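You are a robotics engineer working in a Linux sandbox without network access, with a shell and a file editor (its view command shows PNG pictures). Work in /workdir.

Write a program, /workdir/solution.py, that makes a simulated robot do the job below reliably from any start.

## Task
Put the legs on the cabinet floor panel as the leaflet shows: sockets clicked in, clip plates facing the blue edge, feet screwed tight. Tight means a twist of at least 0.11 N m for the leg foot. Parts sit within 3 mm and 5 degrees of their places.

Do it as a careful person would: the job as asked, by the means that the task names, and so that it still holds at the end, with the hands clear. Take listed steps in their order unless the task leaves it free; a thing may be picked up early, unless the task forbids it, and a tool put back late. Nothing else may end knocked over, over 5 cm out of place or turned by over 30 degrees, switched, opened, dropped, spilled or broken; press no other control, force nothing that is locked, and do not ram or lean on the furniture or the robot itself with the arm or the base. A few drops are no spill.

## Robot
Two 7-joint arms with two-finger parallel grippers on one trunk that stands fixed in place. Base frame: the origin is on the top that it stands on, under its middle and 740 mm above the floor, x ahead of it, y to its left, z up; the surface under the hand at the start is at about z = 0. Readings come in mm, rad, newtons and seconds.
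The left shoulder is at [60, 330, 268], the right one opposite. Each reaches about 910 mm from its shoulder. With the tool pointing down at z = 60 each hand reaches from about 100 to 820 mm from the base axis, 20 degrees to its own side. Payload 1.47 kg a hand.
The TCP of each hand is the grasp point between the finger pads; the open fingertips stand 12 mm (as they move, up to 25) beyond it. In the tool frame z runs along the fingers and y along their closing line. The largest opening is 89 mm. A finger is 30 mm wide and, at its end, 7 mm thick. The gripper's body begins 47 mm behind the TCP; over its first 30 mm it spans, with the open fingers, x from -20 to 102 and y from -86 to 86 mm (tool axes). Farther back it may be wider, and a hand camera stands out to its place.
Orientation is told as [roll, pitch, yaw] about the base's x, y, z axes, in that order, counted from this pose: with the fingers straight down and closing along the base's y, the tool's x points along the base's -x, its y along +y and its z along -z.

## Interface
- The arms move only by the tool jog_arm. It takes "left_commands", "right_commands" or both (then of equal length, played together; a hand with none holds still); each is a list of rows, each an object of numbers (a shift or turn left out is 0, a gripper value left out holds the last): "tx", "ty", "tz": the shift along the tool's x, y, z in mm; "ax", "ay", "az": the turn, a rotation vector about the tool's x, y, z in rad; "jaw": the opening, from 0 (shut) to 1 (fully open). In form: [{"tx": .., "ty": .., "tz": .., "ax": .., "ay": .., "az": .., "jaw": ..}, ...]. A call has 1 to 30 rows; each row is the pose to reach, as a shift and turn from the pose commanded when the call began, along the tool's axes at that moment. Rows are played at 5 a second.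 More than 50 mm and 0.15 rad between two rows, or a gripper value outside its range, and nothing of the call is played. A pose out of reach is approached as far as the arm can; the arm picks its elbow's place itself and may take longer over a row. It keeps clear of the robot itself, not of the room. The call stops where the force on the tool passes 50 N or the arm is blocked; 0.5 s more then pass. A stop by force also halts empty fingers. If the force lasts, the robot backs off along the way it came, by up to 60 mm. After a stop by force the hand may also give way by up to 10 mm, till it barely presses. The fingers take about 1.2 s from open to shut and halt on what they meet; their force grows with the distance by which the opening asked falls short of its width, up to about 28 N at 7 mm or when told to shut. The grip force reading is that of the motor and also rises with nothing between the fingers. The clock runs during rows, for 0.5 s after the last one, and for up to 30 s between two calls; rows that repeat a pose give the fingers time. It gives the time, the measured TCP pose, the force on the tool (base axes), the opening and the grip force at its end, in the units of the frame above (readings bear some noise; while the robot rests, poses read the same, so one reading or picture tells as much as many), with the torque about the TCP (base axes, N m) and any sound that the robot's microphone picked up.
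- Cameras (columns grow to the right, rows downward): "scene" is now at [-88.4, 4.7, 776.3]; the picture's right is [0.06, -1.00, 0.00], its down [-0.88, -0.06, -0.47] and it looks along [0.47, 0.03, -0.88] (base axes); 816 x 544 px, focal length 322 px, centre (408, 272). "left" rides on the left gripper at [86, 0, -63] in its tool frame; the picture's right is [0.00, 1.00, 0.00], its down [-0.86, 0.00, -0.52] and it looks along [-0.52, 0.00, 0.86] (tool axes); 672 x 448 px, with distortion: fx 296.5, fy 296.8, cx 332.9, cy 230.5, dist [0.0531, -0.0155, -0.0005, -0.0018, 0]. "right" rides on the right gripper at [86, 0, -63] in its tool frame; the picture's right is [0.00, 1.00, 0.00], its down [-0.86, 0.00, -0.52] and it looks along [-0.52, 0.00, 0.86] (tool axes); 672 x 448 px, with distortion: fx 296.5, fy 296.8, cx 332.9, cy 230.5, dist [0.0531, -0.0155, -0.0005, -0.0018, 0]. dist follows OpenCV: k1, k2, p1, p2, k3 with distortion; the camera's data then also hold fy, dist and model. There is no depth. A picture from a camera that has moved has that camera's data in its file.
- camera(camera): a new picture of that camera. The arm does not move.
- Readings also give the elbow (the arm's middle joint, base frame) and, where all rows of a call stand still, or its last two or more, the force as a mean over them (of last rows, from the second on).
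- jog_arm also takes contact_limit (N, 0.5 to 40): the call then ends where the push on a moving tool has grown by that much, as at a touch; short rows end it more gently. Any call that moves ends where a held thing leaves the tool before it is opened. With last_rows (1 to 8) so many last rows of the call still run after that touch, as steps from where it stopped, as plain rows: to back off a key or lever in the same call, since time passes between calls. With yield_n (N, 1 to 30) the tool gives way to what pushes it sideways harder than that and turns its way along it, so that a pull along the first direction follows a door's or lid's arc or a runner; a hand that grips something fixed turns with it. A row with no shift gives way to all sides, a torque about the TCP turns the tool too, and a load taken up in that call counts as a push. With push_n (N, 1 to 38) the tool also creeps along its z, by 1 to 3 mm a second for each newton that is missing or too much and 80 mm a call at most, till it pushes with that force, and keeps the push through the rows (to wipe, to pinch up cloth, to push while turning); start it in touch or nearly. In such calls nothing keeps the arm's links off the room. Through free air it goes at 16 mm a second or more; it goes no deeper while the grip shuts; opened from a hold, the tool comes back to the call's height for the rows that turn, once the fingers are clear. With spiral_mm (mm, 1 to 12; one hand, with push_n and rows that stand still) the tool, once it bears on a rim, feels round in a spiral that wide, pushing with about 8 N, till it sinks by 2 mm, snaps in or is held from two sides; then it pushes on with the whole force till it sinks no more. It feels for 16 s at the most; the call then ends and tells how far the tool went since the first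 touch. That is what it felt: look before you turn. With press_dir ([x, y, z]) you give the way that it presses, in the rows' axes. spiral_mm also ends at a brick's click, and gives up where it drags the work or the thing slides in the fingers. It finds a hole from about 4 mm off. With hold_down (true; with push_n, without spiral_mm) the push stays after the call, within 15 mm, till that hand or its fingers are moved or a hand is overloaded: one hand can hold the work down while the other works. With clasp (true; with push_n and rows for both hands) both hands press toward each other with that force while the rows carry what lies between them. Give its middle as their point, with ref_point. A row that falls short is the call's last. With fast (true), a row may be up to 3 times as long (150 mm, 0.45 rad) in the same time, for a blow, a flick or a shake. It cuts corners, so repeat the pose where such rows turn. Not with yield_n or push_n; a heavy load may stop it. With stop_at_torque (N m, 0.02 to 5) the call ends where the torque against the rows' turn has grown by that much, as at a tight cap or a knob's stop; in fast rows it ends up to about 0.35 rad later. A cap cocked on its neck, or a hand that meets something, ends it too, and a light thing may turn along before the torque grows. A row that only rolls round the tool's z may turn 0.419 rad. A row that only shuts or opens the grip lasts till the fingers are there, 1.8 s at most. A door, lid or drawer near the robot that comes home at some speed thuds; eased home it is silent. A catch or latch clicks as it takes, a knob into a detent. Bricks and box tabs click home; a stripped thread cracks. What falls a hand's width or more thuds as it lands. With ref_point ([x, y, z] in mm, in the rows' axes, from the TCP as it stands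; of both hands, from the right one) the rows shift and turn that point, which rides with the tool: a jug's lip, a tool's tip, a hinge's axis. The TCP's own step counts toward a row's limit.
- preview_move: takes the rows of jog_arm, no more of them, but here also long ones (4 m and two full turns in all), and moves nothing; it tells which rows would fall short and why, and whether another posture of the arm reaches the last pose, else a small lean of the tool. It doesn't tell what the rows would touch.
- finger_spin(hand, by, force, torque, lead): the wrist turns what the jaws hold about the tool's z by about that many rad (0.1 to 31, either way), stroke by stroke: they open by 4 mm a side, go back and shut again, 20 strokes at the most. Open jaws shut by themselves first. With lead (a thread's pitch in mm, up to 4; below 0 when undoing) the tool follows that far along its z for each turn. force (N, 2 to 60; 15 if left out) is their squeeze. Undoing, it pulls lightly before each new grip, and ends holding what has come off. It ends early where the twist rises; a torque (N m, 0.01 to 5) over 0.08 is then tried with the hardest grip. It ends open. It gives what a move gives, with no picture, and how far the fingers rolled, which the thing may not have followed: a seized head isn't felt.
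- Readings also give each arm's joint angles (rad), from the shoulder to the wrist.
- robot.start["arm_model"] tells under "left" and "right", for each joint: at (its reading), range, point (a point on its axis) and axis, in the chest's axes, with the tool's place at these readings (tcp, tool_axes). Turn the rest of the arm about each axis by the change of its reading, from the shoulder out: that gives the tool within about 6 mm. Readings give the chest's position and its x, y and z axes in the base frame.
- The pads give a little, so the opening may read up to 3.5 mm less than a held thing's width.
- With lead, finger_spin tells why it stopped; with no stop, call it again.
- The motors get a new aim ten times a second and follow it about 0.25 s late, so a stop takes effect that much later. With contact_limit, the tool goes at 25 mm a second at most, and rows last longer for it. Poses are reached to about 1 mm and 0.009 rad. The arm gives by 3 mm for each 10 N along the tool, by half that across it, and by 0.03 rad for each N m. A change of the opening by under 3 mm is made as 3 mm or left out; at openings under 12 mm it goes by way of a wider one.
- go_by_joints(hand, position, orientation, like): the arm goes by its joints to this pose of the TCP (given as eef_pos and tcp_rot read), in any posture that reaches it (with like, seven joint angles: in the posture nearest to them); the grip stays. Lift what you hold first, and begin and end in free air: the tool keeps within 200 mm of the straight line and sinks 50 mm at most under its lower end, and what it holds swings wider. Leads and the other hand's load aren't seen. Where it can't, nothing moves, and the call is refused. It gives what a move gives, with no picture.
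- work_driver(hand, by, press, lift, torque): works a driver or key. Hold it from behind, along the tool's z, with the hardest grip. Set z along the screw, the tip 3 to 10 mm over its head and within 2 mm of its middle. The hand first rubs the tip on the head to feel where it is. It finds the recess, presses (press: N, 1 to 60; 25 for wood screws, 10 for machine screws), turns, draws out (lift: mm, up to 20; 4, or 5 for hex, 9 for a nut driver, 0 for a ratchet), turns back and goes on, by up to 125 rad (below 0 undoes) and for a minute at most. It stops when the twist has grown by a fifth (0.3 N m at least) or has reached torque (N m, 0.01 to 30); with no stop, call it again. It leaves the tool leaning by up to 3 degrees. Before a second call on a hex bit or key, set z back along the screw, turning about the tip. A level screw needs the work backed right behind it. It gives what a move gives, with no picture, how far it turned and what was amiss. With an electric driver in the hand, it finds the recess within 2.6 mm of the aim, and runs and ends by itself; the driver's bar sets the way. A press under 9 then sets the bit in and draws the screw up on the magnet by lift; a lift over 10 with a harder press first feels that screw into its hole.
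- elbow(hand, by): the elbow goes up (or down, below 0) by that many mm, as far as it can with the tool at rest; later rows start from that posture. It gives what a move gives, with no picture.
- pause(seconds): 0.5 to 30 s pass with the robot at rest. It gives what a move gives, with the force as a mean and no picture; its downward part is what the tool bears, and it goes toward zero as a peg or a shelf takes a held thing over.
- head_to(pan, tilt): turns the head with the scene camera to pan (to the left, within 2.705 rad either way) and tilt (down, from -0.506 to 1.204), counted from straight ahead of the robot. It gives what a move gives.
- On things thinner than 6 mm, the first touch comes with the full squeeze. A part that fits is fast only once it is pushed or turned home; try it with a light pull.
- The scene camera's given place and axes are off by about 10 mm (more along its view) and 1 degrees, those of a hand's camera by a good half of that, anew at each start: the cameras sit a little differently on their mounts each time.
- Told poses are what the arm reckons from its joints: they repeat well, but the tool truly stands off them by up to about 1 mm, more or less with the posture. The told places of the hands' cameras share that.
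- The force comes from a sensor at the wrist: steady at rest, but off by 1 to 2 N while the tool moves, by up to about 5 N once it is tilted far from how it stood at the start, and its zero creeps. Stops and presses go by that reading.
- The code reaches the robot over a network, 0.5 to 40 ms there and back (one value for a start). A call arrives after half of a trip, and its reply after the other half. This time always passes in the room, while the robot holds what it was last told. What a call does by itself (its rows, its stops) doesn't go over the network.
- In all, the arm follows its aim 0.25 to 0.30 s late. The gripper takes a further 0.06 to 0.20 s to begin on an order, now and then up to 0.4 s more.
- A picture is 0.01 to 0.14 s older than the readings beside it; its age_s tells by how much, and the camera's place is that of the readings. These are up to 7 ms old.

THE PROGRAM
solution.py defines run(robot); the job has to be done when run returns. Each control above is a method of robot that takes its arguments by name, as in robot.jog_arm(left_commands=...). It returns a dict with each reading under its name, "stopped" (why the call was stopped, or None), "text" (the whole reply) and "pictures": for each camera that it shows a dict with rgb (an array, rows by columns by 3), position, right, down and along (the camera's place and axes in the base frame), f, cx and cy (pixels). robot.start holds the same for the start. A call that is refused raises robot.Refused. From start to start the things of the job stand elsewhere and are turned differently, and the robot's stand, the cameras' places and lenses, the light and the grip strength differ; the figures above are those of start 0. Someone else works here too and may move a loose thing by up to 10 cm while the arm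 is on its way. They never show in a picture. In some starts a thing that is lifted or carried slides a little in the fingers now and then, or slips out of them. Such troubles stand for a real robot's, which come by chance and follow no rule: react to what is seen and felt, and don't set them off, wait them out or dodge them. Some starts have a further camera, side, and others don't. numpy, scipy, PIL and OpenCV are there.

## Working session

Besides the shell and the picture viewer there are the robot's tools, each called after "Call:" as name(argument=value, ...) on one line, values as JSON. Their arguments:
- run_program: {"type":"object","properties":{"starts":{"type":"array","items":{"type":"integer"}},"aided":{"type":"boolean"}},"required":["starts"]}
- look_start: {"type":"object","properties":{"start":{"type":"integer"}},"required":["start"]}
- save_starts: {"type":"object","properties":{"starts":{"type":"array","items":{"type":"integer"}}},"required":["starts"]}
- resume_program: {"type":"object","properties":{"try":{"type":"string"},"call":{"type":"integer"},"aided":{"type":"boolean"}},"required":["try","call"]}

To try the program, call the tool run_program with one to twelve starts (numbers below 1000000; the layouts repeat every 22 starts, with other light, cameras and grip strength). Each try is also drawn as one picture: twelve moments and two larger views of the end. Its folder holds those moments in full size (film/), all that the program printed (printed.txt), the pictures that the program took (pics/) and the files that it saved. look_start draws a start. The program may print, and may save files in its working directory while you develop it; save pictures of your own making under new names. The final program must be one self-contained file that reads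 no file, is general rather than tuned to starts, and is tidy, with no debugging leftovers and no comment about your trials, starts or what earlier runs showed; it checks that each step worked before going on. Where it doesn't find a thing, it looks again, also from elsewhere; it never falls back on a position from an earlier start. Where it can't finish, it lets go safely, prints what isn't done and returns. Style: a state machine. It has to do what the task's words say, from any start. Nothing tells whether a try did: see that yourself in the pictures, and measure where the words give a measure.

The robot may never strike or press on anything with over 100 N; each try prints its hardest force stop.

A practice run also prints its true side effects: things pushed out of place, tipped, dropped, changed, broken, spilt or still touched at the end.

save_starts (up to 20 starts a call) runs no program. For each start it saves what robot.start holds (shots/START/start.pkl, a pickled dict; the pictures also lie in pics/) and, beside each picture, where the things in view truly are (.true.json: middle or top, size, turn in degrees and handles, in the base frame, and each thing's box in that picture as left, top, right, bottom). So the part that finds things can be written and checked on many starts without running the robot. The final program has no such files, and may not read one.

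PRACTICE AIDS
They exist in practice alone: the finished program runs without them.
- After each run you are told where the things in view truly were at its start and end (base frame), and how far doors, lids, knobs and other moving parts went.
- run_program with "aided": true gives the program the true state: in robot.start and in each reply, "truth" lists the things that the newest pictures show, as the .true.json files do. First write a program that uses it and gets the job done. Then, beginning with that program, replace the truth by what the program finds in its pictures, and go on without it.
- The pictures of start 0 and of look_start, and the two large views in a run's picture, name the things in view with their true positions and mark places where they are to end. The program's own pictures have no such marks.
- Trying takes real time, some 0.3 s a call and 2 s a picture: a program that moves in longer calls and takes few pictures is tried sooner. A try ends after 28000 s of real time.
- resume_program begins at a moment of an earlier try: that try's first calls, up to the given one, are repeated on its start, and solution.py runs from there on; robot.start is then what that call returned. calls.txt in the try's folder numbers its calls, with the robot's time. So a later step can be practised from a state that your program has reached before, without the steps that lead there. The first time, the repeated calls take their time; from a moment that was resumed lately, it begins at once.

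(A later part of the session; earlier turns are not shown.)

```bash
cd /workdir && wc -l src/*.py && cat build.sh && cat dev/debug.py && cat src/a_head.py src/b_things.py
```

```text
  148 src/a_head.py
   88 src/b_things.py
  122 src/c_view.py
  122 src/d_panel.py
  138 src/e_find.py
  122 src/f_room.py
  122 src/g_body.py
  241 src/h_arm.py
  196 src/i_plan.py
  468 src/j_job.py
 1767 total
#!/bin/sh
cd /workdir; cat src/*.py > solution.py; [ "$1" = final ] || cat dev/debug.py >> solution.py; python3 -m py_compile solution.py && wc -l solution.py


# ---- dev only
import pickle, time, traceback
LOG = []
TRUTH = {}
def _r(a, n=1): return np.round(np.asarray(a, float), n).tolist()
def _p(pose): return f"{_r(pose[:3,3])} {_r(turn_vector(pose[:3,:3])/DEG)}"
def _held(pose): 
    R = pose[:3,:3]; return f"{_r(pose[:3,3],2)} ax{_r(R[:2,2]/DEG)} yaw{np.arctan2(R[1,0],R[0,0])/DEG:.1f}"
_print = print
_file = open('debug.txt', 'w')
def dbg(*a): _print(*a, file=_file, flush=True)
def print(*a): _print(*a); dbg('PRINT', *a)
def _wrap(cls, name, after=None, before=None):
    f = getattr(cls, name)
    def g(self, *a, **k):
        if before: before(self, *a, **k)
        r = f(self, *a, **k)
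        if after: after(self, r, *a, **k)
        return r
    g.__name__ = name
    setattr(cls, name, g)
_n = [0]
def _call(self, r, control, **k):
    _n[0] += 1
    opts = {a: b for a, b in k.items() if not a.endswith('commands') and a not in ('hand', 'position', 'orientation', 'like')}
    rows = k.get(self.hand + '_commands')
    dbg(f"   {_n[0]} t{r['t']:.0f} {self.hand[0]} {control[:4]} {len(rows) if rows else ''} {opts or ''} {_r(self.read('eef_pos'))} {_r(self.read('tcp_rot')/DEG)} F{_r(self.read('contact_force'))} T{_r(self.read('ft_torque'),2)} op{self.opening()} q{_r(self.read('joint angles'),1)}", (r['stopped'] or '')[:90], r.get('heard') or '')
_wrap(Arm, 'call', _call)
def _look(self, v):
    _n[0] += 1
    LOG.append(dict(n=_n[0], hand=self.hand, tool=v.tool, opening=v.opening, mount=self.eye.mount.copy(), gain=self.eye.gain.copy(), state=CUR[0],
                    load=self.load and (self.load.kind.name, self.load.pose.copy()), panel=self.room and self.room.panel,
                    parts=self.room and [(p.kind.name, p.pose.copy(), p.hole, p.score) for p in self.room.parts], standing=self.room and self.room.standing, rim=self.room and self.room.rim))
    dbg(f"   {_n[0]} look")
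_wrap(Arm, 'look', _look)
CUR = ['']
def _state(name):
    def before(self):
        CUR[0] = name
        dbg(f"== {name} cpu{time.process_time():.0f}", *( (self.arm.hand, self.part.kind.name, _r(self.part.pose[:3,3]), 'hole', self.hole, f'lean {self.grip.lean/DEG:.0f} room {self.grip.room:.0f} op {self.grip.opening}') if name == 'pick' else ()))
        if name == 'choose': dbg('  loose', [(p.kind.name[0], *_r(p.pose[:2,3], 0), round(float(p.score), 1)) for p in self.room.loose()])
    _wrap(Job, name, before=before)
for _s in [n for n in vars(Job) if n in 'survey calibrate_closely choose search pick put_down aim insert click screw let_go check recover finish inspect trim_clip'.split()]: _state(_s)
_fp = fit_part
def fit_part(view, kind, pose, pivot, spread, hidden, *a):
    r = _fp(view, kind, pose, pivot, spread, hidden, *a)
    if spread[2]: dbg(f"  fit {kind.name} s{r.score:.2f} sp{spread[0]} in tool {_held(inverse(view.tool) @ r.pose)} moved {_p(inverse(pose) @ r.pose)}")
    return r
_rp = refit_panel
def refit_panel(view, panel, near, hidden):
    r = _rp(view, panel, near, hidden); dbg('  panel', _r(apply(r @ inverse(panel), near) - near, 2), round(wrap(yaw_of(r) - yaw_of(panel)) / DEG, 2)); return r
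_run = run
def run(robot):
    try: _run(robot)
    except Exception: print(traceback.format_exc())
    finally: pickle.dump(LOG, open('views.pkl', 'wb'))
"""Fit the levelling legs to the cabinet floor panel.

The hand cameras find the panel, calibrate themselves on it and find the loose parts. A state
machine then takes the parts in the leaflet's order (sockets, legs, clips, feet): it looks at a
part closely, picks it, measures how it lies in the fingers, sets it in by feel and checks the
result. Lengths are in mm, angles in rad, poses are 4 x 4 matrices in the base frame.
"""
from collections import Counter
from contextlib import suppress
from dataclasses import dataclass, field, replace
from functools import cache

import cv2
import numpy as np
from scipy.ndimage import map_coordinates
from scipy.optimize import least_squares
from scipy.spatial import ConvexHull
from scipy.spatial.transform import Rotation

# ------------------------------------------------------------------------------------ geometry

HANDS = ("left", "right")
UP = np.array([0.0, 0.0, 1.0])
TOOL_DOWN = np.diag([-1.0, 1.0, -1.0])
QUARTER = np.pi / 2
DEG = np.pi / 180


def rot_y(angle):
    c, s = np.cos(angle), np.sin(angle)
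    return np.array([[c, 0, s], [0, 1.0, 0], [-s, 0, c]])


def rot_z(angle):
    c, s = np.cos(angle), np.sin(angle)
    return np.array([[c, -s, 0], [s, c, 0], [0, 0, 1.0]])


def turn(vector):
    return cv2.Rodrigues(np.asarray(vector, float))[0]


def turn_vector(axes):
    return Rotation.from_matrix(axes).as_rotvec()


def frame(place=(0, 0, 0), axes=np.eye(3)):
    pose = np.eye(4)
    pose[:3, :3], pose[:3, 3] = axes, place
    return pose


def inverse(pose):
    return frame(-pose[:3, :3].T @ pose[:3, 3], pose[:3, :3].T)


def apply(pose, points):
    return np.asarray(points, float) @ pose[:3, :3].T + pose[:3, 3]


def shifted(pose, offset):
    return frame(pose[:3, 3] + offset, pose[:3, :3])


def heading(vector):
    return np.arctan2(vector[1], vector[0])


def yaw_of(pose):
    return heading(pose[:3, 0])


def tilt_of(pose):
    return np.arccos(np.clip(pose[2, 2], -1, 1))


def wrap(angle, period=2 * np.pi):
    return (angle + period / 2) % period - period / 2


def unit(vector):
    return vector / np.maximum(np.linalg.norm(vector, axis=-1, keepdims=True), 1e-9)


def flat_distance(a, b):
    return np.hypot(a[0] - b[0], a[1] - b[1])


def line(start, goal, step, angle=0.12):
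    """Poses along the straight way to the goal, the start left out."""
    shift, twist = goal[:3, 3] - start[:3, 3], turn_vector(goal[:3, :3] @ start[:3, :3].T)
    count = int(max(1, np.ceil(np.linalg.norm(shift) / step), np.ceil(np.linalg.norm(twist) / angle)))
    return [frame(start[:3, 3] + shift * k, turn(twist * k) @ start[:3, :3]) for k in np.arange(1, count + 1) / count]


def row_count(start, goal):
    """About how many rows the way between two poses takes."""
    angle = np.arccos(np.clip((np.sum(start[:3, :3] * goal[:3, :3]) - 1) / 2, -1, 1))
    return max(np.linalg.norm(goal[:3, 3] - start[:3, 3]) / 46, angle / 0.14)


def row(shift, twist=(0, 0, 0)):
    """One row of jog_arm."""
    return dict(zip(("tx", "ty", "tz", "ax", "ay", "az"), map(float, (*shift, *twist))))


def circle(radius, height, count=40):
    angles = np.linspace(0, 2 * np.pi, count, endpoint=False)
    return np.stack([radius * np.cos(angles), radius * np.sin(angles), np.full(count, height)], 1)


def rings(*profile):
    """Corners of a convex solid of revolution, given as (radius, height) pairs."""
    return np.vstack([circle(radius, height) for radius, height in profile])


def block(xs, ys, zs):
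    return np.array([[x, y, z] for x in xs for y in ys for z in zs], float)


def studs(*profile):
    """A few points on each of these (radius, height) circles."""
    return np.vstack([circle(radius, height, 10) for radius, height in profile])


def ring_sectors(inner, outer, height, span, count):
    """Convex pieces of a C-shaped ring whose gap faces -x."""
    angles = np.linspace(-span, span, count + 1)
    return [np.array([[r * np.cos(a), r * np.sin(a), z] for a in pair for r in (inner, outer) for z in (0, height)])
            for pair in zip(angles, angles[1:])]


class Solid:
    """A convex obstacle."""

    def __init__(self, corners):
        self.planes = np.unique(ConvexHull(corners).equations.round(3), axis=0)
        self.low, self.high = corners.min(0), corners.max(0)

    def gaps(self, points):
        """Distances of the points from it, never told too large."""
        gaps = np.linalg.norm(np.maximum(np.maximum(self.low - points, points - self.high), 0), axis=-1)
        near = gaps < 90
        outside = (points[near] @ self.planes[:, :3].T + self.planes[:, 3]).max(-1, initial=-np.inf)
        gaps[near] = np.where(gaps[near] > 0, np.maximum(outside, gaps[near]), outside)
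        return gaps


# ---------------------------------------------------------------------------------- the things

PANEL_HALF = np.array([140.0, 200.0])
PANEL_TOP = 19.0
HOLE_RADIUS = 17.6
# Panel frame: x runs from the blue edge to the back. The two front holes come first.
HOLES = np.array([[-85.0, 140.0], [-85.0, -140.0], [85.0, 140.0], [85.0, -140.0]])
CLAMPS = [block((-half, half), (side * inner, side * 225), (0, top))
          for side in (1, -1) for half, inner, top in ((20, 200, 19), (15, 185, 24))]
LEAFLET = np.vstack([block((-96.5, 96.5), (-210, 210), (0,)), block((38, 42), (-210, 210), (265,))])


@dataclass(eq=False)
class Kind:
    """A sort of part. Its frame has the origin in the middle of its underside."""
    name: str
    count: int
    height: float
    darkness: float       # how much darker than wood it is; below 0 it is lighter
    pieces: list          # convex pieces of its shape
    inner: np.ndarray     # points that lie just inside it
    marks: np.ndarray     # points at which it is surely dark, or surely light
    width: float          # where it is gripped
    tips: float           # height of the fingertips in the grip
    rim: float            # height of its underside where it meets the rim of its place
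    seat: float           # height of its underside in its place
    slack: float          # how far above that it may stop when it is lowered

    def __post_init__(self):
        self.solid = Solid(np.vstack(self.pieces))


SOCKET = Kind("socket", 4, 35, 0.5,
              [rings((17.2, 0), (17.2, 10.5)), rings((28.6, 10.5), (28.6, 15.5)), rings((22.6, 15.5), (22.6, 35))],
              studs((14, 2), (26, 13), (20, 33)), studs((7, 35)), width=46, tips=18.5, rim=19, seat=8.5, slack=5)
TENON = np.vstack([block((-half + a, half - a), (-half + b, half - b), (z,))
                   for half, z in ((11.7, 0), (12.6, 1.5), (12.6, 18)) for a, b in ((0, 1), (1, 0))])
LEG = Kind("leg", 4, 105, 0.5,
           [TENON, rings((18.7, 18), (18.7, 78), (16, 81)), rings((14, 81), (14, 102), (12, 105))],
           studs((10, 3), (16, 22), (16, 50), (16, 76), (11, 102)), studs((14, 30), (14, 70)),
           width=38, tips=51, rim=43.5, seat=26, slack=3)
CLIP_TOP = np.vstack([circle(22, 19, 24)[np.r_[0:10, 15:24]], block((33,), np.linspace(-22, 22, 9), (19,))])
CLIP = Kind("clip", 2, 20, -0.25,
            ring_sectors(19.9, 24.1, 20, 150 * DEG, 14) + [block((22, 31), (-8, 8), (0, 20)), block((30.5, 35), (-25, 25), (0, 20))],
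            CLIP_TOP, CLIP_TOP, width=48, tips=13, rim=106, seat=43.5, slack=3)
FOOT = Kind("foot", 4, 38, 0.0, [rings((20, 0), (20, 26)), rings((27, 26), (27, 37), (26.5, 38))],
            studs((16, 3), (24, 28), (24, 37)), studs((18, 38), (8, 38)), width=53, tips=21, rim=131, seat=106, slack=14)
KINDS = (SOCKET, LEG, CLIP, FOOT)


@dataclass(eq=False)
class Part:
    kind: Kind
    pose: np.ndarray
    score: float = 1.0        # how well its outline agreed with the picture
    seen_from: float = 0.0    # distance of the camera that measured it
    hole: int = None          # where it is fitted, or None while it is loose
    fast: bool = False        # a socket has clicked, a foot is tight
    done: bool = False        # it was seen to sit as it should

    def pieces(self):
        return [apply(self.pose, piece) for piece in self.kind.pieces]

    def middle(self):
        return apply(self.pose, UP * self.kind.height / 2)

    def gaps(self, points):
        return self.kind.solid.gaps(apply(inverse(self.pose), points))


def finger_reach(opening):
    """How far the fingertips stand beyond the TCP."""
    return np.sqrt(55.0 ** 2 - (opening / 2 - 8.9) ** 2) - 30.0


def finger_pieces(opening):
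    """Convex pieces of the fingers and their links, in the tool frame."""
    pad, tip = opening / 2, finger_reach(opening)
    elbow_y, elbow_z = 56 + 0.35 * opening, tip - 73 - 0.08 * opening
    pieces = []
    for side in (1, -1):
        pieces.append(block((-15, 15), (side * pad, side * (pad + 7)), (tip - 10, tip)))
        pieces.append(block((-16, 16), (side * pad, side * (pad + 15)), (tip - 45, tip - 9)))
        pieces.append(np.vstack([block((-17, 17), (side * pad, side * (pad + 19)), (tip - 40,)),
                                 block((-17, 17), (side * max(pad - 16, 0), side * elbow_y), (elbow_z,))]))
    return pieces
```

```bash
cd /workdir && cat src/h_arm.py
```

```text
# ------------------------------------------------------------------------------ moving an arm

ROWS_PER_CALL = 18
WAY_MARGIN = 30.0    # the room that a way should have
FLIGHT_GAP = 10.0    # the room that a way by the joints must have
LEAST_GAP = 1.0      # the room that a straight way must have
ROBOT_SLACK = 14.0   # further room between the parts of the robot
LIFTS = (25, 55, 110, 170, 240)
GIVE = 0.25          # mm for each N that the hand pushes with, a little less than it truly gives


class Setback(Exception):
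    """A step did not go as planned."""


class Arm:
    """One arm with its gripper, its camera and what it holds."""

    def __init__(self, robot, hand, readings):
        self.robot, self.hand, self.readings = robot, hand, readings
        self.eye = Eye()
        self.room = None
        self.load = None           # the part in the fingers, with its pose in the tool frame
        self.width = 0.0           # the opening with which it was gripped
        self.zero = np.zeros(6)    # force and torque as they read with the hand free
        self.sounds = ""           # what was heard since the hand was last free
        self.barred = []           # poses that the arm failed to reach

    # Readings

    def read(self, name):
        return np.array(self.readings[f"{self.hand}_{name}"], float)

    def pose(self):
        return frame(self.read("eef_pos"), Rotation.from_euler("xyz", self.read("tcp_rot")).as_matrix() @ TOOL_DOWN)

    def opening(self):
        return float(self.read("opening"))

    def wrench(self):
        return np.r_[self.read("contact_force"), self.read("ft_torque")] - self.zero

    def tare(self):
        self.zero, self.sounds = self.zero + self.wrench(), ""

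    def holds(self):
        return self.load is not None and self.opening() > self.width - 7

    def distance(self, pose):
        return flat_distance(pose[:3, 3], SHOULDER[self.hand])

    def look(self):
        picture = self.robot.camera(camera=self.hand)["pictures"][self.hand]
        return View(picture, self.eye, self.pose(), self.opening())

    # Plain moves

    def call(self, control, **arguments):
        """Use one of the robot's controls; tells why the robot stopped, if it did."""
        try:
            reply = getattr(self.robot, control)(**arguments)
        except self.robot.Refused as refusal:
            raise Setback(f"{control} was refused: {refusal}") from None
        self.readings.update(reply)
        self.sounds += str(reply.get("heard") or "")
        if self.load and not self.holds():
            raise Setback(f"the {self.load.kind.name} slipped out of the fingers")
        return reply["stopped"]

    def play(self, rows, **options):
        return self.call("jog_arm", **{f"{self.hand}_commands": rows}, **options)

    def follow(self, poses, **options):
        """Go through the poses; tells why the robot stopped, if it did."""
        for first in range(0, len(poses), ROWS_PER_CALL):
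            batch = line(self.pose(), poses[first], 48, 0.14) + poses[first + 1:first + ROWS_PER_CALL]
            steps = [inverse(self.pose()) @ pose for pose in batch]
            stopped = self.play([row(step[:3, 3], turn_vector(step[:3, :3])) for step in steps], **options)
            if stopped:
                return stopped
        return None

    def arrive(self, goal, stopped):
        if stopped or row_count(self.pose(), goal) > 0.35:
            self.barred.append(goal)
            raise Setback(f"the {self.hand} arm did not arrive: {stopped or 'it fell short'}")

    def go(self, poses):
        self.arrive(poses[-1], self.follow(poses))

    def move(self, pose, step=25):
        self.go(line(self.pose(), pose, step))

    def fly(self, pose):
        """Go by the joints, through free air, and end in the plain posture."""
        angles = Rotation.from_matrix(pose[:3, :3] @ TOOL_DOWN).as_euler("xyz")
        try:
            stopped = self.call("go_by_joints", hand=self.hand, position=pose[:3, 3].tolist(),
                                orientation=angles.tolist(), like=posture(self.hand, pose).tolist())
        except Setback:
            if not self.load or self.holds():
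                self.barred.append(pose)
            raise
        self.arrive(pose, stopped)

    def grip(self, opening):
        self.play([{"jaw": float(np.clip(opening / FULL_OPENING, 0, 1))}])

    def release(self, room=12):
        self.load = None
        self.grip(self.opening() + room)

    # Fine moves: the arm's aim moves in whole millimetres, so these count from the aim, not from the reading

    def nudge(self, offsets, **options):
        return self.play([row(offset @ self.pose()[:3, :3]) for offset in offsets], **options)

    def align(self, point, goal):
        """Bring a point of the tool over the goal."""
        for _ in range(3):
            step = np.round(goal - apply(self.pose(), point)) * (1, 1, 0)
            if not step.any():
                break
            self.nudge([step, step])

    def feel(self, offset, step, limit):
        """Shift slowly by the offset; tells whether the hand met something."""
        count = int(np.ceil(np.linalg.norm(offset) / step))
        for rows in np.array_split(np.ones(count), int(np.ceil(count / 30))):
            if self.nudge(np.outer(rows.cumsum(), offset / count), contact_limit=limit):
                return True
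        return False

    def lower(self, level, limit):
        """Lower the TCP to this level, past any rubbing, or till the hand bears on something."""
        for _ in range(8):
            depth = self.pose()[2, 3] - level
            if depth < 1 or not self.feel(-UP * depth, 1, limit):
                break
            self.nudge([-UP * min(1 + limit / 2, 3)] * 3)
            if self.wrench()[2] > 2.5:
                break

    def twist(self, point, torque):
        """Turn clockwise about the upright through a point of the tool; tells whether this torque builds up."""
        axes = self.pose()[:3, :3]
        for _ in range(14):
            wrench = self.wrench()
            if wrench[5] - np.cross(axes @ point / 1000, wrench[:3])[2] > torque:
                return True
            self.play([row((0, 0, 0), -0.5 * DEG * UP @ axes)] * 2, ref_point=point.tolist())
        return False

    def unload(self):
        """Rise till the hand hardly pushes down."""
        for _ in range(5):
            if self.wrench()[2] < 4:
                break
            self.nudge([UP * GIVE * self.wrench()[2]] * 2)

    # Planning

    def hand_gaps(self, poses, opening, skip=(), load=None, floor=0.0):
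        """For each pose, the room around the gripper and its load."""
        spheres = hand_balls(opening)
        if load:
            spheres = np.vstack([spheres, balls(apply(load.pose, np.vstack(load.kind.pieces)[::5]), 0)])
        points = np.stack([apply(pose, spheres[:, :3]) for pose in poses])
        return (np.minimum(self.room.gaps(points, skip), points[..., 2] - floor) - spheres[:, 3]).min(1)

    def gaps(self, poses, opening, skip=(), load=None, postures=None, floor=0.0):
        """For each pose, the room around the arm, the other one being parked; none if any pose is out of reach."""
        postures = postures or [posture(self.hand, pose) for pose in poses]
        if any(joints is None for joints in postures) or any(row_count(pose, barred) < 0.7
                                                             for pose in poses for barred in self.barred):
            return np.full(len(poses), -np.inf)
        other = parked_balls(HANDS[1 - HANDS.index(self.hand)])
        arms = np.stack([arm_balls(self.hand, joints) for joints in postures])
        hands = [placed(pose, hand_balls(opening)) for pose in poses]
        robot = [min(ball_gap(np.vstack([hand, arm]), other), ball_gap(hand, arm[:10]))
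                 for arm, hand in zip(arms, hands)]
        return np.min([self.hand_gaps(poses, opening, skip, load, floor), np.array(robot) - ROBOT_SLACK,
                       (self.room.gaps(arms[:, 9:, :3]) - arms[:, 9:, 3]).min(1)], 0)

    def way_cost(self, start, goal, straight, least):
        """What the lack of room costs between two stops, each a pose with its joint angles."""
        if straight:
            gaps = self.gaps(line(start[0], goal[0], 30), self.opening(), load=self.load)
        else:
            postures = list(np.linspace(start[1], goal[1], int(1.5 * row_count(start[0], goal[0])) + 3))
            gaps = self.gaps([tool_pose(self.hand, joints) for joints in postures], self.opening(), (), self.load,
                             postures, self.room.canopy())
        return np.where(gaps < least, np.inf, np.maximum(WAY_MARGIN - gaps, 0) / 3).sum()

    def route(self, goal):
        """A short and roomy way to the goal, or None: the pose to rise to first, and the poses to fly to."""
        def stops(poses):
            return [stop for stop in ((pose, posture(self.hand, pose)) for pose in poses) if stop[1] is not None]

        here, end = (self.pose(), self.read("joint angles")), (goal, posture(self.hand, goal))
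        if end[1] is None:
            return None
        least = min(LEAST_GAP, self.gaps([here[0]], self.opening(), (), self.load, [here[1]])[0] - 1)
        ups, downs = ([stop] + stops(shifted(stop[0], UP * lift) for lift in LIFTS) for stop in (here, end))
        middles = [[]] + [[stop] for stop in stops(station(self.hand, outward * DEG, radius, height)
                                                   for outward in (30, -10, -50, -85)
                                                   for radius in (280, 420, 560) for height in (240, 360))]
        ways = [[here, up, *middle, down, end] for up in ups for down in downs for middle in middles]
        lengths = [3 * len(way) + sum(row_count(a[0], b[0]) for a, b in zip(way, way[1:])) for way in ways]
        known, best = {}, (np.inf, None)
        for index in np.argsort(lengths):
            cost, way = lengths[index], ways[index]
            for number, (a, b) in enumerate(zip(way, way[1:])):
                straight = number in (0, len(way) - 2)
                key = (id(a), id(b), straight)
                if cost < best[0] and a is not b:
                    if key not in known:
                        known[key] = self.way_cost(a, b, straight, least if straight else FLIGHT_GAP)
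                    cost += known[key]
            if cost < best[0]:
                best = (cost, [stop[0] for stop in way[1:-1]])
        return best[1]

    def travel(self, goal):
        """Go to the goal: straight if it is near, else up, across by the joints, and down."""
        near = row_count(self.pose(), goal) < 2.5
        if not (near and self.gaps(line(self.pose(), goal, 15), self.opening(), load=self.load).min() > FLIGHT_GAP):
            for _ in range(3):
                stops = self.route(goal)
                if stops is None:
                    self.barred.append(goal)
                    raise Setback(f"the {self.hand} arm has no free way")
                if row_count(self.pose(), stops[0]) < 0.1:
                    break
                self.move(stops[0])
            for pose in stops[1:]:
                self.fly(pose)
        if row_count(self.pose(), goal) > 0.1:
            self.move(goal)
```

```bash
cd /workdir && cat src/j_job.py
```

```text
# ------------------------------------------------------------------------------------- the job

SURVEY_HEADINGS = np.array([35, -5, -45, -80]) * DEG
THREAD_LEAD = 3 / (2 * np.pi)    # per rad
STROKE_TWIST, TIGHT = 0.3, 0.22  # N m: the twist at which a stroke ends, and the least that counts as tight
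SEATED = 2.5                     # how far above its place a part may seem to be
LIMITS = {"setback": 40, "survey": 3, "search": 8, "relay": 30, "aim": 3, "trim": 3, "regrip": 3}


class Job:
    """The state machine: each state does its step and returns the next state."""

    def __init__(self, robot):
        readings = dict(robot.start)
        self.arms = [Arm(robot, hand, readings) for hand in HANDS]
        self.counts = Counter()
        self.views = []       # the pictures that the room is mapped from
        self.room = None
        self.openings = []    # hole, arm and lean for the places that are due next
        self.arm = None       # the arm at work
        self.part = None      # the part that it works on
        self.grip = None
        self.hole = None      # where the part goes; None if it is only put down on the panel
        self.seat = None      # the part's place, as the last picture showed it
        self.home = None      # the tool's pose when it holds the part in that place
        self.seen = None      # the part's pose, as the last picture showed it

    def run(self):
        state = self.survey
        while state:
            try:
                state = state()
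            except Setback as setback:
                print("Setback:", setback)
                state = self.recover if self.allows("setback") else self.finish
        steps = [f"{kind.name} {hole + 1}" for kind, hole in self.open_steps()]
        print("Not done: " + ", ".join(steps) if steps else "All parts are fitted.")

    # Bookkeeping

    def allows(self, what):
        self.counts[what] += 1
        return self.counts[what] <= LIMITS[what]

    def open_steps(self):
        done = [(part.kind, part.hole) for part in self.room.parts if part.done] if self.room else []
        return [(kind, hole) for kind in KINDS for hole in range(kind.count) if (kind, hole) not in done]

    def note_fitted(self):
        """List the part as being in its place, to be checked there."""
        self.part = Part(self.part.kind, seat_pose(self.room, self.part.kind, self.hole), hole=self.hole)
        self.room.parts.append(self.part)

    # Shared moves

    def park(self, arm):
        if row_count(arm.pose(), parking(arm.hand)) > 0.5:
            arm.grip(FULL_OPENING)
            arm.travel(parking(arm.hand))

    def take_over(self, arm):
        for other in self.arms:
            if other is not arm:
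                self.park(other)
        self.arm = arm

    def sweep(self, round_number):
        """Pictures of the whole table, in each round from other places."""
        views = []
        for arm in self.arms:
            for outward in SURVEY_HEADINGS + (0, 15, -15)[round_number % 3] * DEG:
                arm.fly(lookout(arm.hand, outward, 330 + 60 * (round_number % 2)))
                views.append(arm.look())
            arm.fly(parking(arm.hand))
            views.append(arm.look())
        return views

    def close_on(self, pose, distance, width):
        """From that far behind the pose, feel the way to it and close the fingers."""
        arm, above = self.arm, backed(pose, distance)
        arm.move(above)
        arm.align(np.zeros(3), above[:3, 3])
        arm.tare()
        if arm.feel(pose[:3, 2] * (pose[2, 3] - arm.pose()[2, 3]) / pose[2, 2], 4, 6):
            raise Setback(f"the fingers met something on their way to the {self.part.kind.name}")
        arm.grip(0)
        if not width - 5 < arm.opening() < width + 3:
            raise Setback(f"the fingers did not close on the {self.part.kind.name}")

    def take_load(self, pose):
        """The part, at this pose, is now in the fingers."""
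        self.room.parts.remove(self.part)
        self.arm.load = Part(self.part.kind, inverse(self.arm.pose()) @ pose)
        self.arm.width = self.arm.opening()

    # Measuring

    def hidden(self, view, but=None):
        mask = self.room.hidden(view, but)
        if self.arm.load:
            mask |= view.cover([apply(view.tool, piece) for piece in self.arm.load.pieces()], 5)
        return mask

    def look_around(self):
        view = self.arm.look()
        self.room.take_in(view, self.hidden(view))
        return view

    def measure_load(self, view):
        """Find how the part lies in the fingers now."""
        load, tool = self.arm.load, view.tool
        kind, pose = load.kind, tool @ load.pose
        pivot = frame(apply(tool, (0, 0, 14)), tool[:3, :3])
        twist = {LEG: 0.3, CLIP: 0.05}.get(kind, 0)
        starts = [pose @ frame(axes=rot_z(angle * DEG)) for angle in ((0, 18, 36, 54, 72) if kind is LEG else (0,))]
        fit = best_fit(fit_part(view, kind, start, pivot, (0.5, 0.2, 0.4, 0, 0.004, twist), view.fingers, (6, 4, 2.5, 2.5))
                       for start in starts)
        slid = fit_part(view, kind, fit.pose, pivot, (3, 0.3, 4, 0, 0.08, twist), view.fingers, (24, 16, 8, 4, 2.5))
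        if slid.score > fit.score + 0.15:
            fit = slid
        load.pose = inverse(tool) @ fit.pose

    def measure_place(self, view):
        """The motion that takes the hole from where it is mapped to where this view shows it."""
        near = self.room.hole(self.hole)[:3, 3] + UP * PANEL_TOP
        return refit_panel(view, self.room.panel, near, self.hidden(view)) @ inverse(self.room.panel)

    def measure_fitted(self, view, motion, part):
        """Fit a part that is in its place, or has stuck on the way there."""
        kind, hidden = part.kind, self.hidden(view, part)
        spread = (0.8, 0.8, 2, 0.01, 0.01, 0.2) if kind is CLIP else (0.4, 0.4, 3, 0.01, 0.01, 0)
        fits = []
        for height in np.arange(0, kind.rim - kind.seat + 1, 8):
            for yaw in np.array([0, 15, -15, 30, -30] if kind is CLIP else [0]) * DEG:
                pose = motion @ part.pose @ frame(UP * height, rot_z(yaw))
                fits.append(fit_part(view, kind, pose, pose, spread, hidden))
            if best_fit(fits).score > 0.5:
                break
        fit = best_fit(fits)
        if kind is SOCKET:
            fit.pose = square_yaw(view, fit.pose, hidden)
        return fit

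    # States: finding things

    def survey(self):
        """Find the panel, calibrate the cameras on it and list the parts."""
        if not self.allows("survey"):
            return self.finish
        for arm in self.arms:
            arm.move(shifted(arm.pose(), UP * max(0, 350 - arm.pose()[2, 3])))
            arm.fly(parking(arm.hand))
        self.views = self.sweep(self.counts["survey"] - 1)
        high = [view for view in self.views if view.axes[2, 2] < -0.95]
        panel, contrast = search_panel(high)
        panel, agreement = calibrate(high, panel)
        if contrast < 0.3 or agreement < 0.6:
            raise Setback("the panel was not found")
        self.map_room(face_blue_edge(high, panel))
        return self.calibrate_closely

    def map_room(self, panel):
        for view in self.views:
            view.refresh()
        self.room = Room(panel, find_leaflet(self.views, panel), find_table(self.views, panel))
        for view in self.views:
            self.room.take_in(view, self.room.hidden(view))
        for arm in self.arms:
            arm.room = self.room

    def calibrate_closely(self):
        """Look at the panel from near by and from all sides, for an exact calibration."""
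        for arm in self.arms:
            self.take_over(arm)
            for angle, back in ((0, 40), (90, 60), (135, 20), (-90, 60), (-135, 20)):
                pose = self.room.panel @ frame(axes=rot_z(angle * DEG)) @ frame((-back, 0, 200), tool_axes(0))
                if arm.gaps([pose], FULL_OPENING)[0] > WAY_MARGIN and arm.route(pose):
                    arm.travel(pose)
                    self.views.append(arm.look())
        self.map_room(calibrate(self.views, self.room.panel)[0])
        self.views = []
        return self.choose

    def search(self):
        """Look over the whole table again."""
        if not self.allows("search"):
            return self.finish
        for arm in self.arms:
            arm.barred = []
            self.park(arm)
        for view in self.sweep(self.counts["search"]):
            self.room.take_in(view, self.room.hidden(view))
        return self.choose

    def choose(self):
        """Settle on the next part, the hand that takes it and the place where it goes."""
        steps = self.open_steps()
        if not steps:
            return self.finish
        kind = steps[0][0]
        parts = sorted(self.room.loose(kind), key=lambda part: (part.pose[2, 3] < 10, -part.score))
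        able = {hole: servers(self.arms, kind, hole) for other, hole in steps if other is kind}
        self.openings = sorted(((hole, arm, lean) for hole in able for arm, lean in able[hole]),
                               key=lambda option: (len(able[option[0]]), option[1] is not self.arm,
                                                   option[1].distance(self.room.hole(option[0]))))
        way = direct_way(self.openings, parts) or self.openings and relay_way(self.arms, parts[::-1])
        if not way or way[3] is None and not self.allows("relay"):
            return self.search
        arm, self.part, self.grip, self.hole = way
        self.home = None
        for what in ("aim", "trim", "regrip"):
            self.counts[what] = 0
        self.take_over(arm)
        return self.pick

    # States: carrying

    def pick(self):
        """Look at the part from above and once more just before the fingers pass it, then lift it."""
        arm, part, grip = self.arm, self.part, self.grip
        arm.grip(grip.opening)
        arm.travel(backed(part.pose @ grip.pose, HOVER))
        clear = clearing_distance(part, grip)
        for close in (False, True):
            expected = part.pose
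            view = arm.look() if close else self.look_around()
            listed = part in self.room.parts and part.kind is grip.kind
            fit = fit_standing(view, part.kind, part.pose, self.hidden(view))
            if listed and fit.score < 0.35:
                self.room.parts.remove(part)
            elif listed:
                part.pose = fit.pose if part.kind is CLIP else frame(fit.pose[:3, 3], expected[:3, :3])
            if not listed or fit.score < 0.35 or not grip_is_free(arm, part, grip):
                arm.move(backed(expected @ grip.pose, HOVER))
                if close:
                    self.look_around()
                return self.choose
            if not close:
                arm.move(backed(part.pose @ grip.pose, clear))
        self.close_on(part.pose @ grip.pose, clear, grip.width)
        self.take_load(part.pose)
        arm.load.pose[1, 3] = inverse(grip.pose)[1, 3]
        arm.go(lift_way(arm.pose()))
        self.measure_load(arm.look())
        return self.put_down if self.hole is None else self.aim

    def put_down(self):
        """Stand the part on the panel, where either hand can take it from straight above."""
        arm = self.arm
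        self.hole = self.home = None
        rest = best_rest(arm, arm.load, self.openings)
        if rest is None:
            raise Setback("there is no free spot on the panel")
        arm.travel(lift_way(rest @ inverse(arm.load.pose))[-1])
        self.measure_load(arm.look())
        home = rest @ inverse(arm.load.pose)
        arm.go(lift_way(home)[::-1][:-1])
        arm.tare()
        arm.feel(-UP * 18, 4, 4)
        arm.feel(-UP * 14, 1, 2.5)
        self.room.parts.append(Part(arm.load.kind, rest, seen_from=1000))
        arm.release()
        arm.move(backed(arm.pose(), HOVER))
        return self.choose

    def aim(self):
        """Carry the part over its place and measure both in one picture."""
        arm, room, kind = self.arm, self.room, self.arm.load.kind
        self.home = None
        angle = best_turn(arm, arm.load, self.hole)
        if angle is None or not self.allows("aim"):
            return self.put_down
        seat = seat_pose(room, kind, self.hole) @ frame(axes=rot_z(angle))
        arm.travel(shifted(seat, UP * (kind.rim - kind.seat + HOVER_AT_PLACE)) @ inverse(arm.load.pose))
        view = arm.look()
        self.measure_load(view)
        motion = self.measure_place(view)
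        seat, held = motion @ seat, arm.pose() @ arm.load.pose
        if kind is LEG:
            socket = self.measure_fitted(view, motion, room.fitted(SOCKET, self.hole)).pose
            seat = frame((*socket[:2, 3], seat[2, 3]), rot_z(yaw_of(held) + wrap(yaw_of(socket) - yaw_of(held), QUARTER)))
        elif kind is not CLIP:
            seat = frame(seat[:3, 3], rot_z(yaw_of(held)))
        self.seat, self.home = seat, seat @ inverse(arm.load.pose)
        return self.insert

    # States: fitting

    def insert(self):
        """Lower the part by feel; where it meets the rim, the torque tells which way to shift it."""
        arm, kind, held = self.arm, self.arm.load.kind, self.arm.load.pose
        rise = UP * (kind.rim - kind.seat + 4)
        lowest = lowest_level(arm, self.home)
        if kind is CLIP:
            arm.move(shifted(self.home, rise + UP * 28))
            arm.feel(-UP * 28, 3, 3)
        else:
            arm.move(shifted(self.home, rise))
        for _ in range(4):
            arm.align(held[:3, 3], self.seat[:3, 3])
            arm.tare()
            arm.lower(lowest, 4 if kind in (SOCKET, FOOT) else 8 if kind is LEG else 2.5)
            if arm.pose()[2, 3] < max(lowest + 2.5, self.home[2, 3] + kind.slack):
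                return {SOCKET: self.click, FOOT: self.start_thread}.get(kind, self.let_go)
            force, torque = arm.wrench()[:3], 1000 * arm.wrench()[3:]
            torque -= np.cross(arm.pose()[:3, :3] @ held[:3, 3], force)
            toward_contact = unit(np.cross(UP, torque))
            self.seat = shifted(self.seat, toward_contact if kind in (CLIP, FOOT) else -toward_contact)
            arm.nudge([UP * (self.home[2, 3] + rise[2] + 2 - arm.pose()[2, 3]) * share for share in (0.5, 1)])
            if kind is LEG and abs(torque[2]) > 20:
                self.seat = self.seat @ frame(axes=rot_z(2.5 * DEG * np.sign(torque[2])))
                arm.move(shifted(self.seat, rise) @ inverse(held))
        raise Setback(f"the {kind.name} did not go in")

    def click(self):
        """Push the socket home, giving way sideways between the pushes."""
        arm = self.arm
        for push in (25, 38, 38, 38):
            if "snap" not in arm.sounds:
                arm.nudge([0.1 * arm.wrench()[:3] * (1, 1, 0)])
                arm.play([row((0, 0, 0))] * 8, push_n=push, press_dir=(-UP @ arm.pose()[:3, :3]).tolist())
        if "snap" not in arm.sounds:
            arm.nudge([-UP, -2 * UP, -2 * UP])
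        if "snap" not in arm.sounds:
            raise Setback("the socket did not click")
        return self.let_go

    def let_go(self):
        """Leave the part in its place."""
        arm = self.arm
        arm.unload()
        self.note_fitted()
        self.part.fast = "snap" in arm.sounds
        arm.release(10)
        arm.move(shifted(arm.pose(), UP * 90))
        return self.check

    def start_thread(self):
        """Leave the foot resting on its thread."""
        arm = self.arm
        arm.unload()
        self.note_fitted()
        self.seen = shifted(self.seat, UP * (arm.pose()[2, 3] - self.home[2, 3]))
        arm.release()
        return self.screw

    def screw(self):
        """Turn the foot down its thread, stroke by stroke, till it is tight."""
        arm, foot = self.arm, self.part
        axis, opening, held = self.seat[:3, 3], FOOT.width + 12, inverse(self.home) @ self.seat
        height = self.seen[2, 3] - axis[2]

        def turned(angle, rise):
            return frame(axis + UP * max(rise, 0), rot_z(angle)) @ frame(-axis) @ self.home

        first, last = stroke_range(arm, turned, opening, self.hole)
        stroke, angle = np.arange(first, last - 0.01, -STROKE_STEP), 0.0
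        arm.move(turned(angle, height))
        for _ in range(int(12 * np.pi / max(first - last, 0.5))):
            arm.go([turned(step, height) for step in np.arange(angle, first + 0.01, STROKE_STEP)])
            arm.align(held[:3, 3], axis)
            arm.tare()
            arm.grip(0)
            if arm.opening() < FOOT.width - 5:
                raise Setback("the fingers did not close on the foot")
            poses = [turned(step, height - (first - step) * THREAD_LEAD) for step in stroke]
            foot.fast = bool(arm.follow(poses, stop_at_torque=STROKE_TWIST)) and arm.twist(held[:3, 3], TIGHT)
            angle = stroke[np.argmin([row_count(arm.pose(), pose) for pose in poses])]
            height -= (first - angle) * THREAD_LEAD
            arm.grip(opening)
            if foot.fast:
                break
        arm.move(shifted(arm.pose(), UP * 90))
        return self.check

    def trim(self):
        """Turn a clip to the blue edge by the ends of its plate."""
        for arm in sorted(self.arms, key=lambda arm: arm is not self.arm):
            grip = plate_grip(arm, self.seen, self.seat)
            if grip is not None:
                self.take_over(arm)
                arm.grip(PLATE_WIDTH + 14)
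                arm.travel(backed(self.seen @ grip, HOVER))
                self.close_on(self.seen @ grip, 28, PLATE_WIDTH)
                arm.follow(line(arm.pose(), self.seat @ grip, 2, 0.03) + [self.seat @ grip])
                arm.release()
                arm.move(backed(self.seat @ grip, HOVER))
                break
        return self.check

    def regrip(self):
        """Take hold again of a part that has not gone home."""
        arm, kind = self.arm, self.part.kind
        pose = shifted(self.home, UP * (self.seen[2, 3] - self.seat[2, 3]))
        arm.grip(kind.width + 12)
        arm.travel(shifted(pose, UP * 70))
        if kind is FOOT:
            return self.screw
        self.close_on(pose, 60, kind.width)
        self.take_load(self.seen)
        arm.move(shifted(arm.pose(), UP * (kind.rim - kind.seat + 40)), 10)
        self.counts["aim"] = 0
        return self.aim

    def check(self):
        """See whether the part sits in its place."""
        part, view = self.part, self.arm.look()
        motion = self.measure_place(view)
        fit = self.measure_fitted(view, motion, part)
        self.seen, seat = fit.pose, motion @ part.pose
        if fit.score < 0.35:
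            self.room.parts.remove(part)
            self.home = None
            raise Setback(f"the {part.kind.name} is not in its place")
        if self.seen[2, 3] > seat[2, 3] + SEATED or part.kind in (SOCKET, FOOT) and not part.fast:
            return self.regrip if self.allows("regrip") else self.finish
        if part.kind is CLIP and abs(yaw_of(inverse(seat) @ self.seen)) > (2 + 0.8 * self.counts["trim"]) * DEG:
            self.seat = seat
            return self.trim if self.allows("trim") else self.finish
        if part.kind is SOCKET:
            part.pose = frame(part.pose[:3, 3], rot_z(yaw_of(self.seen)))
        part.done, self.home = True, None
        return self.choose

    # States: setbacks and the end

    def recover(self):
        """Get the hand clear and find out how things stand."""
        arm = self.arm
        if arm is None:
            return self.survey
        if not arm.holds():
            arm.load = None
        arm.unload()
        if not arm.load and arm.opening() > 5:
            arm.release()
        arm.follow(line(arm.pose(), shifted(arm.pose(), UP * np.clip(240 - arm.pose()[2, 3], 0, 90)), 15))
        if self.views:
            return self.calibrate_closely
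        if arm.load:
            return self.put_down if self.hole is None else self.aim
        arm.grip(FULL_OPENING)
        if self.home is None:
            self.look_around()
            return self.choose
        if self.part not in self.room.parts:
            self.note_fitted()
        if self.part.kind is not CLIP:
            arm.travel(shifted(self.home, UP * 90))
        return self.check

    def finish(self):
        """Set down whatever is still held and take the hands away."""
        for arm in self.arms:
            with suppress(Setback):
                if arm.holds():
                    arm.tare()
                    arm.lower(20, 3)
                    arm.release()
                    arm.move(backed(arm.pose(), HOVER))
            arm.load, arm.barred = None, []
            with suppress(Setback):
                if self.room:
                    self.park(arm)


def run(robot):
    Job(robot).run()
```

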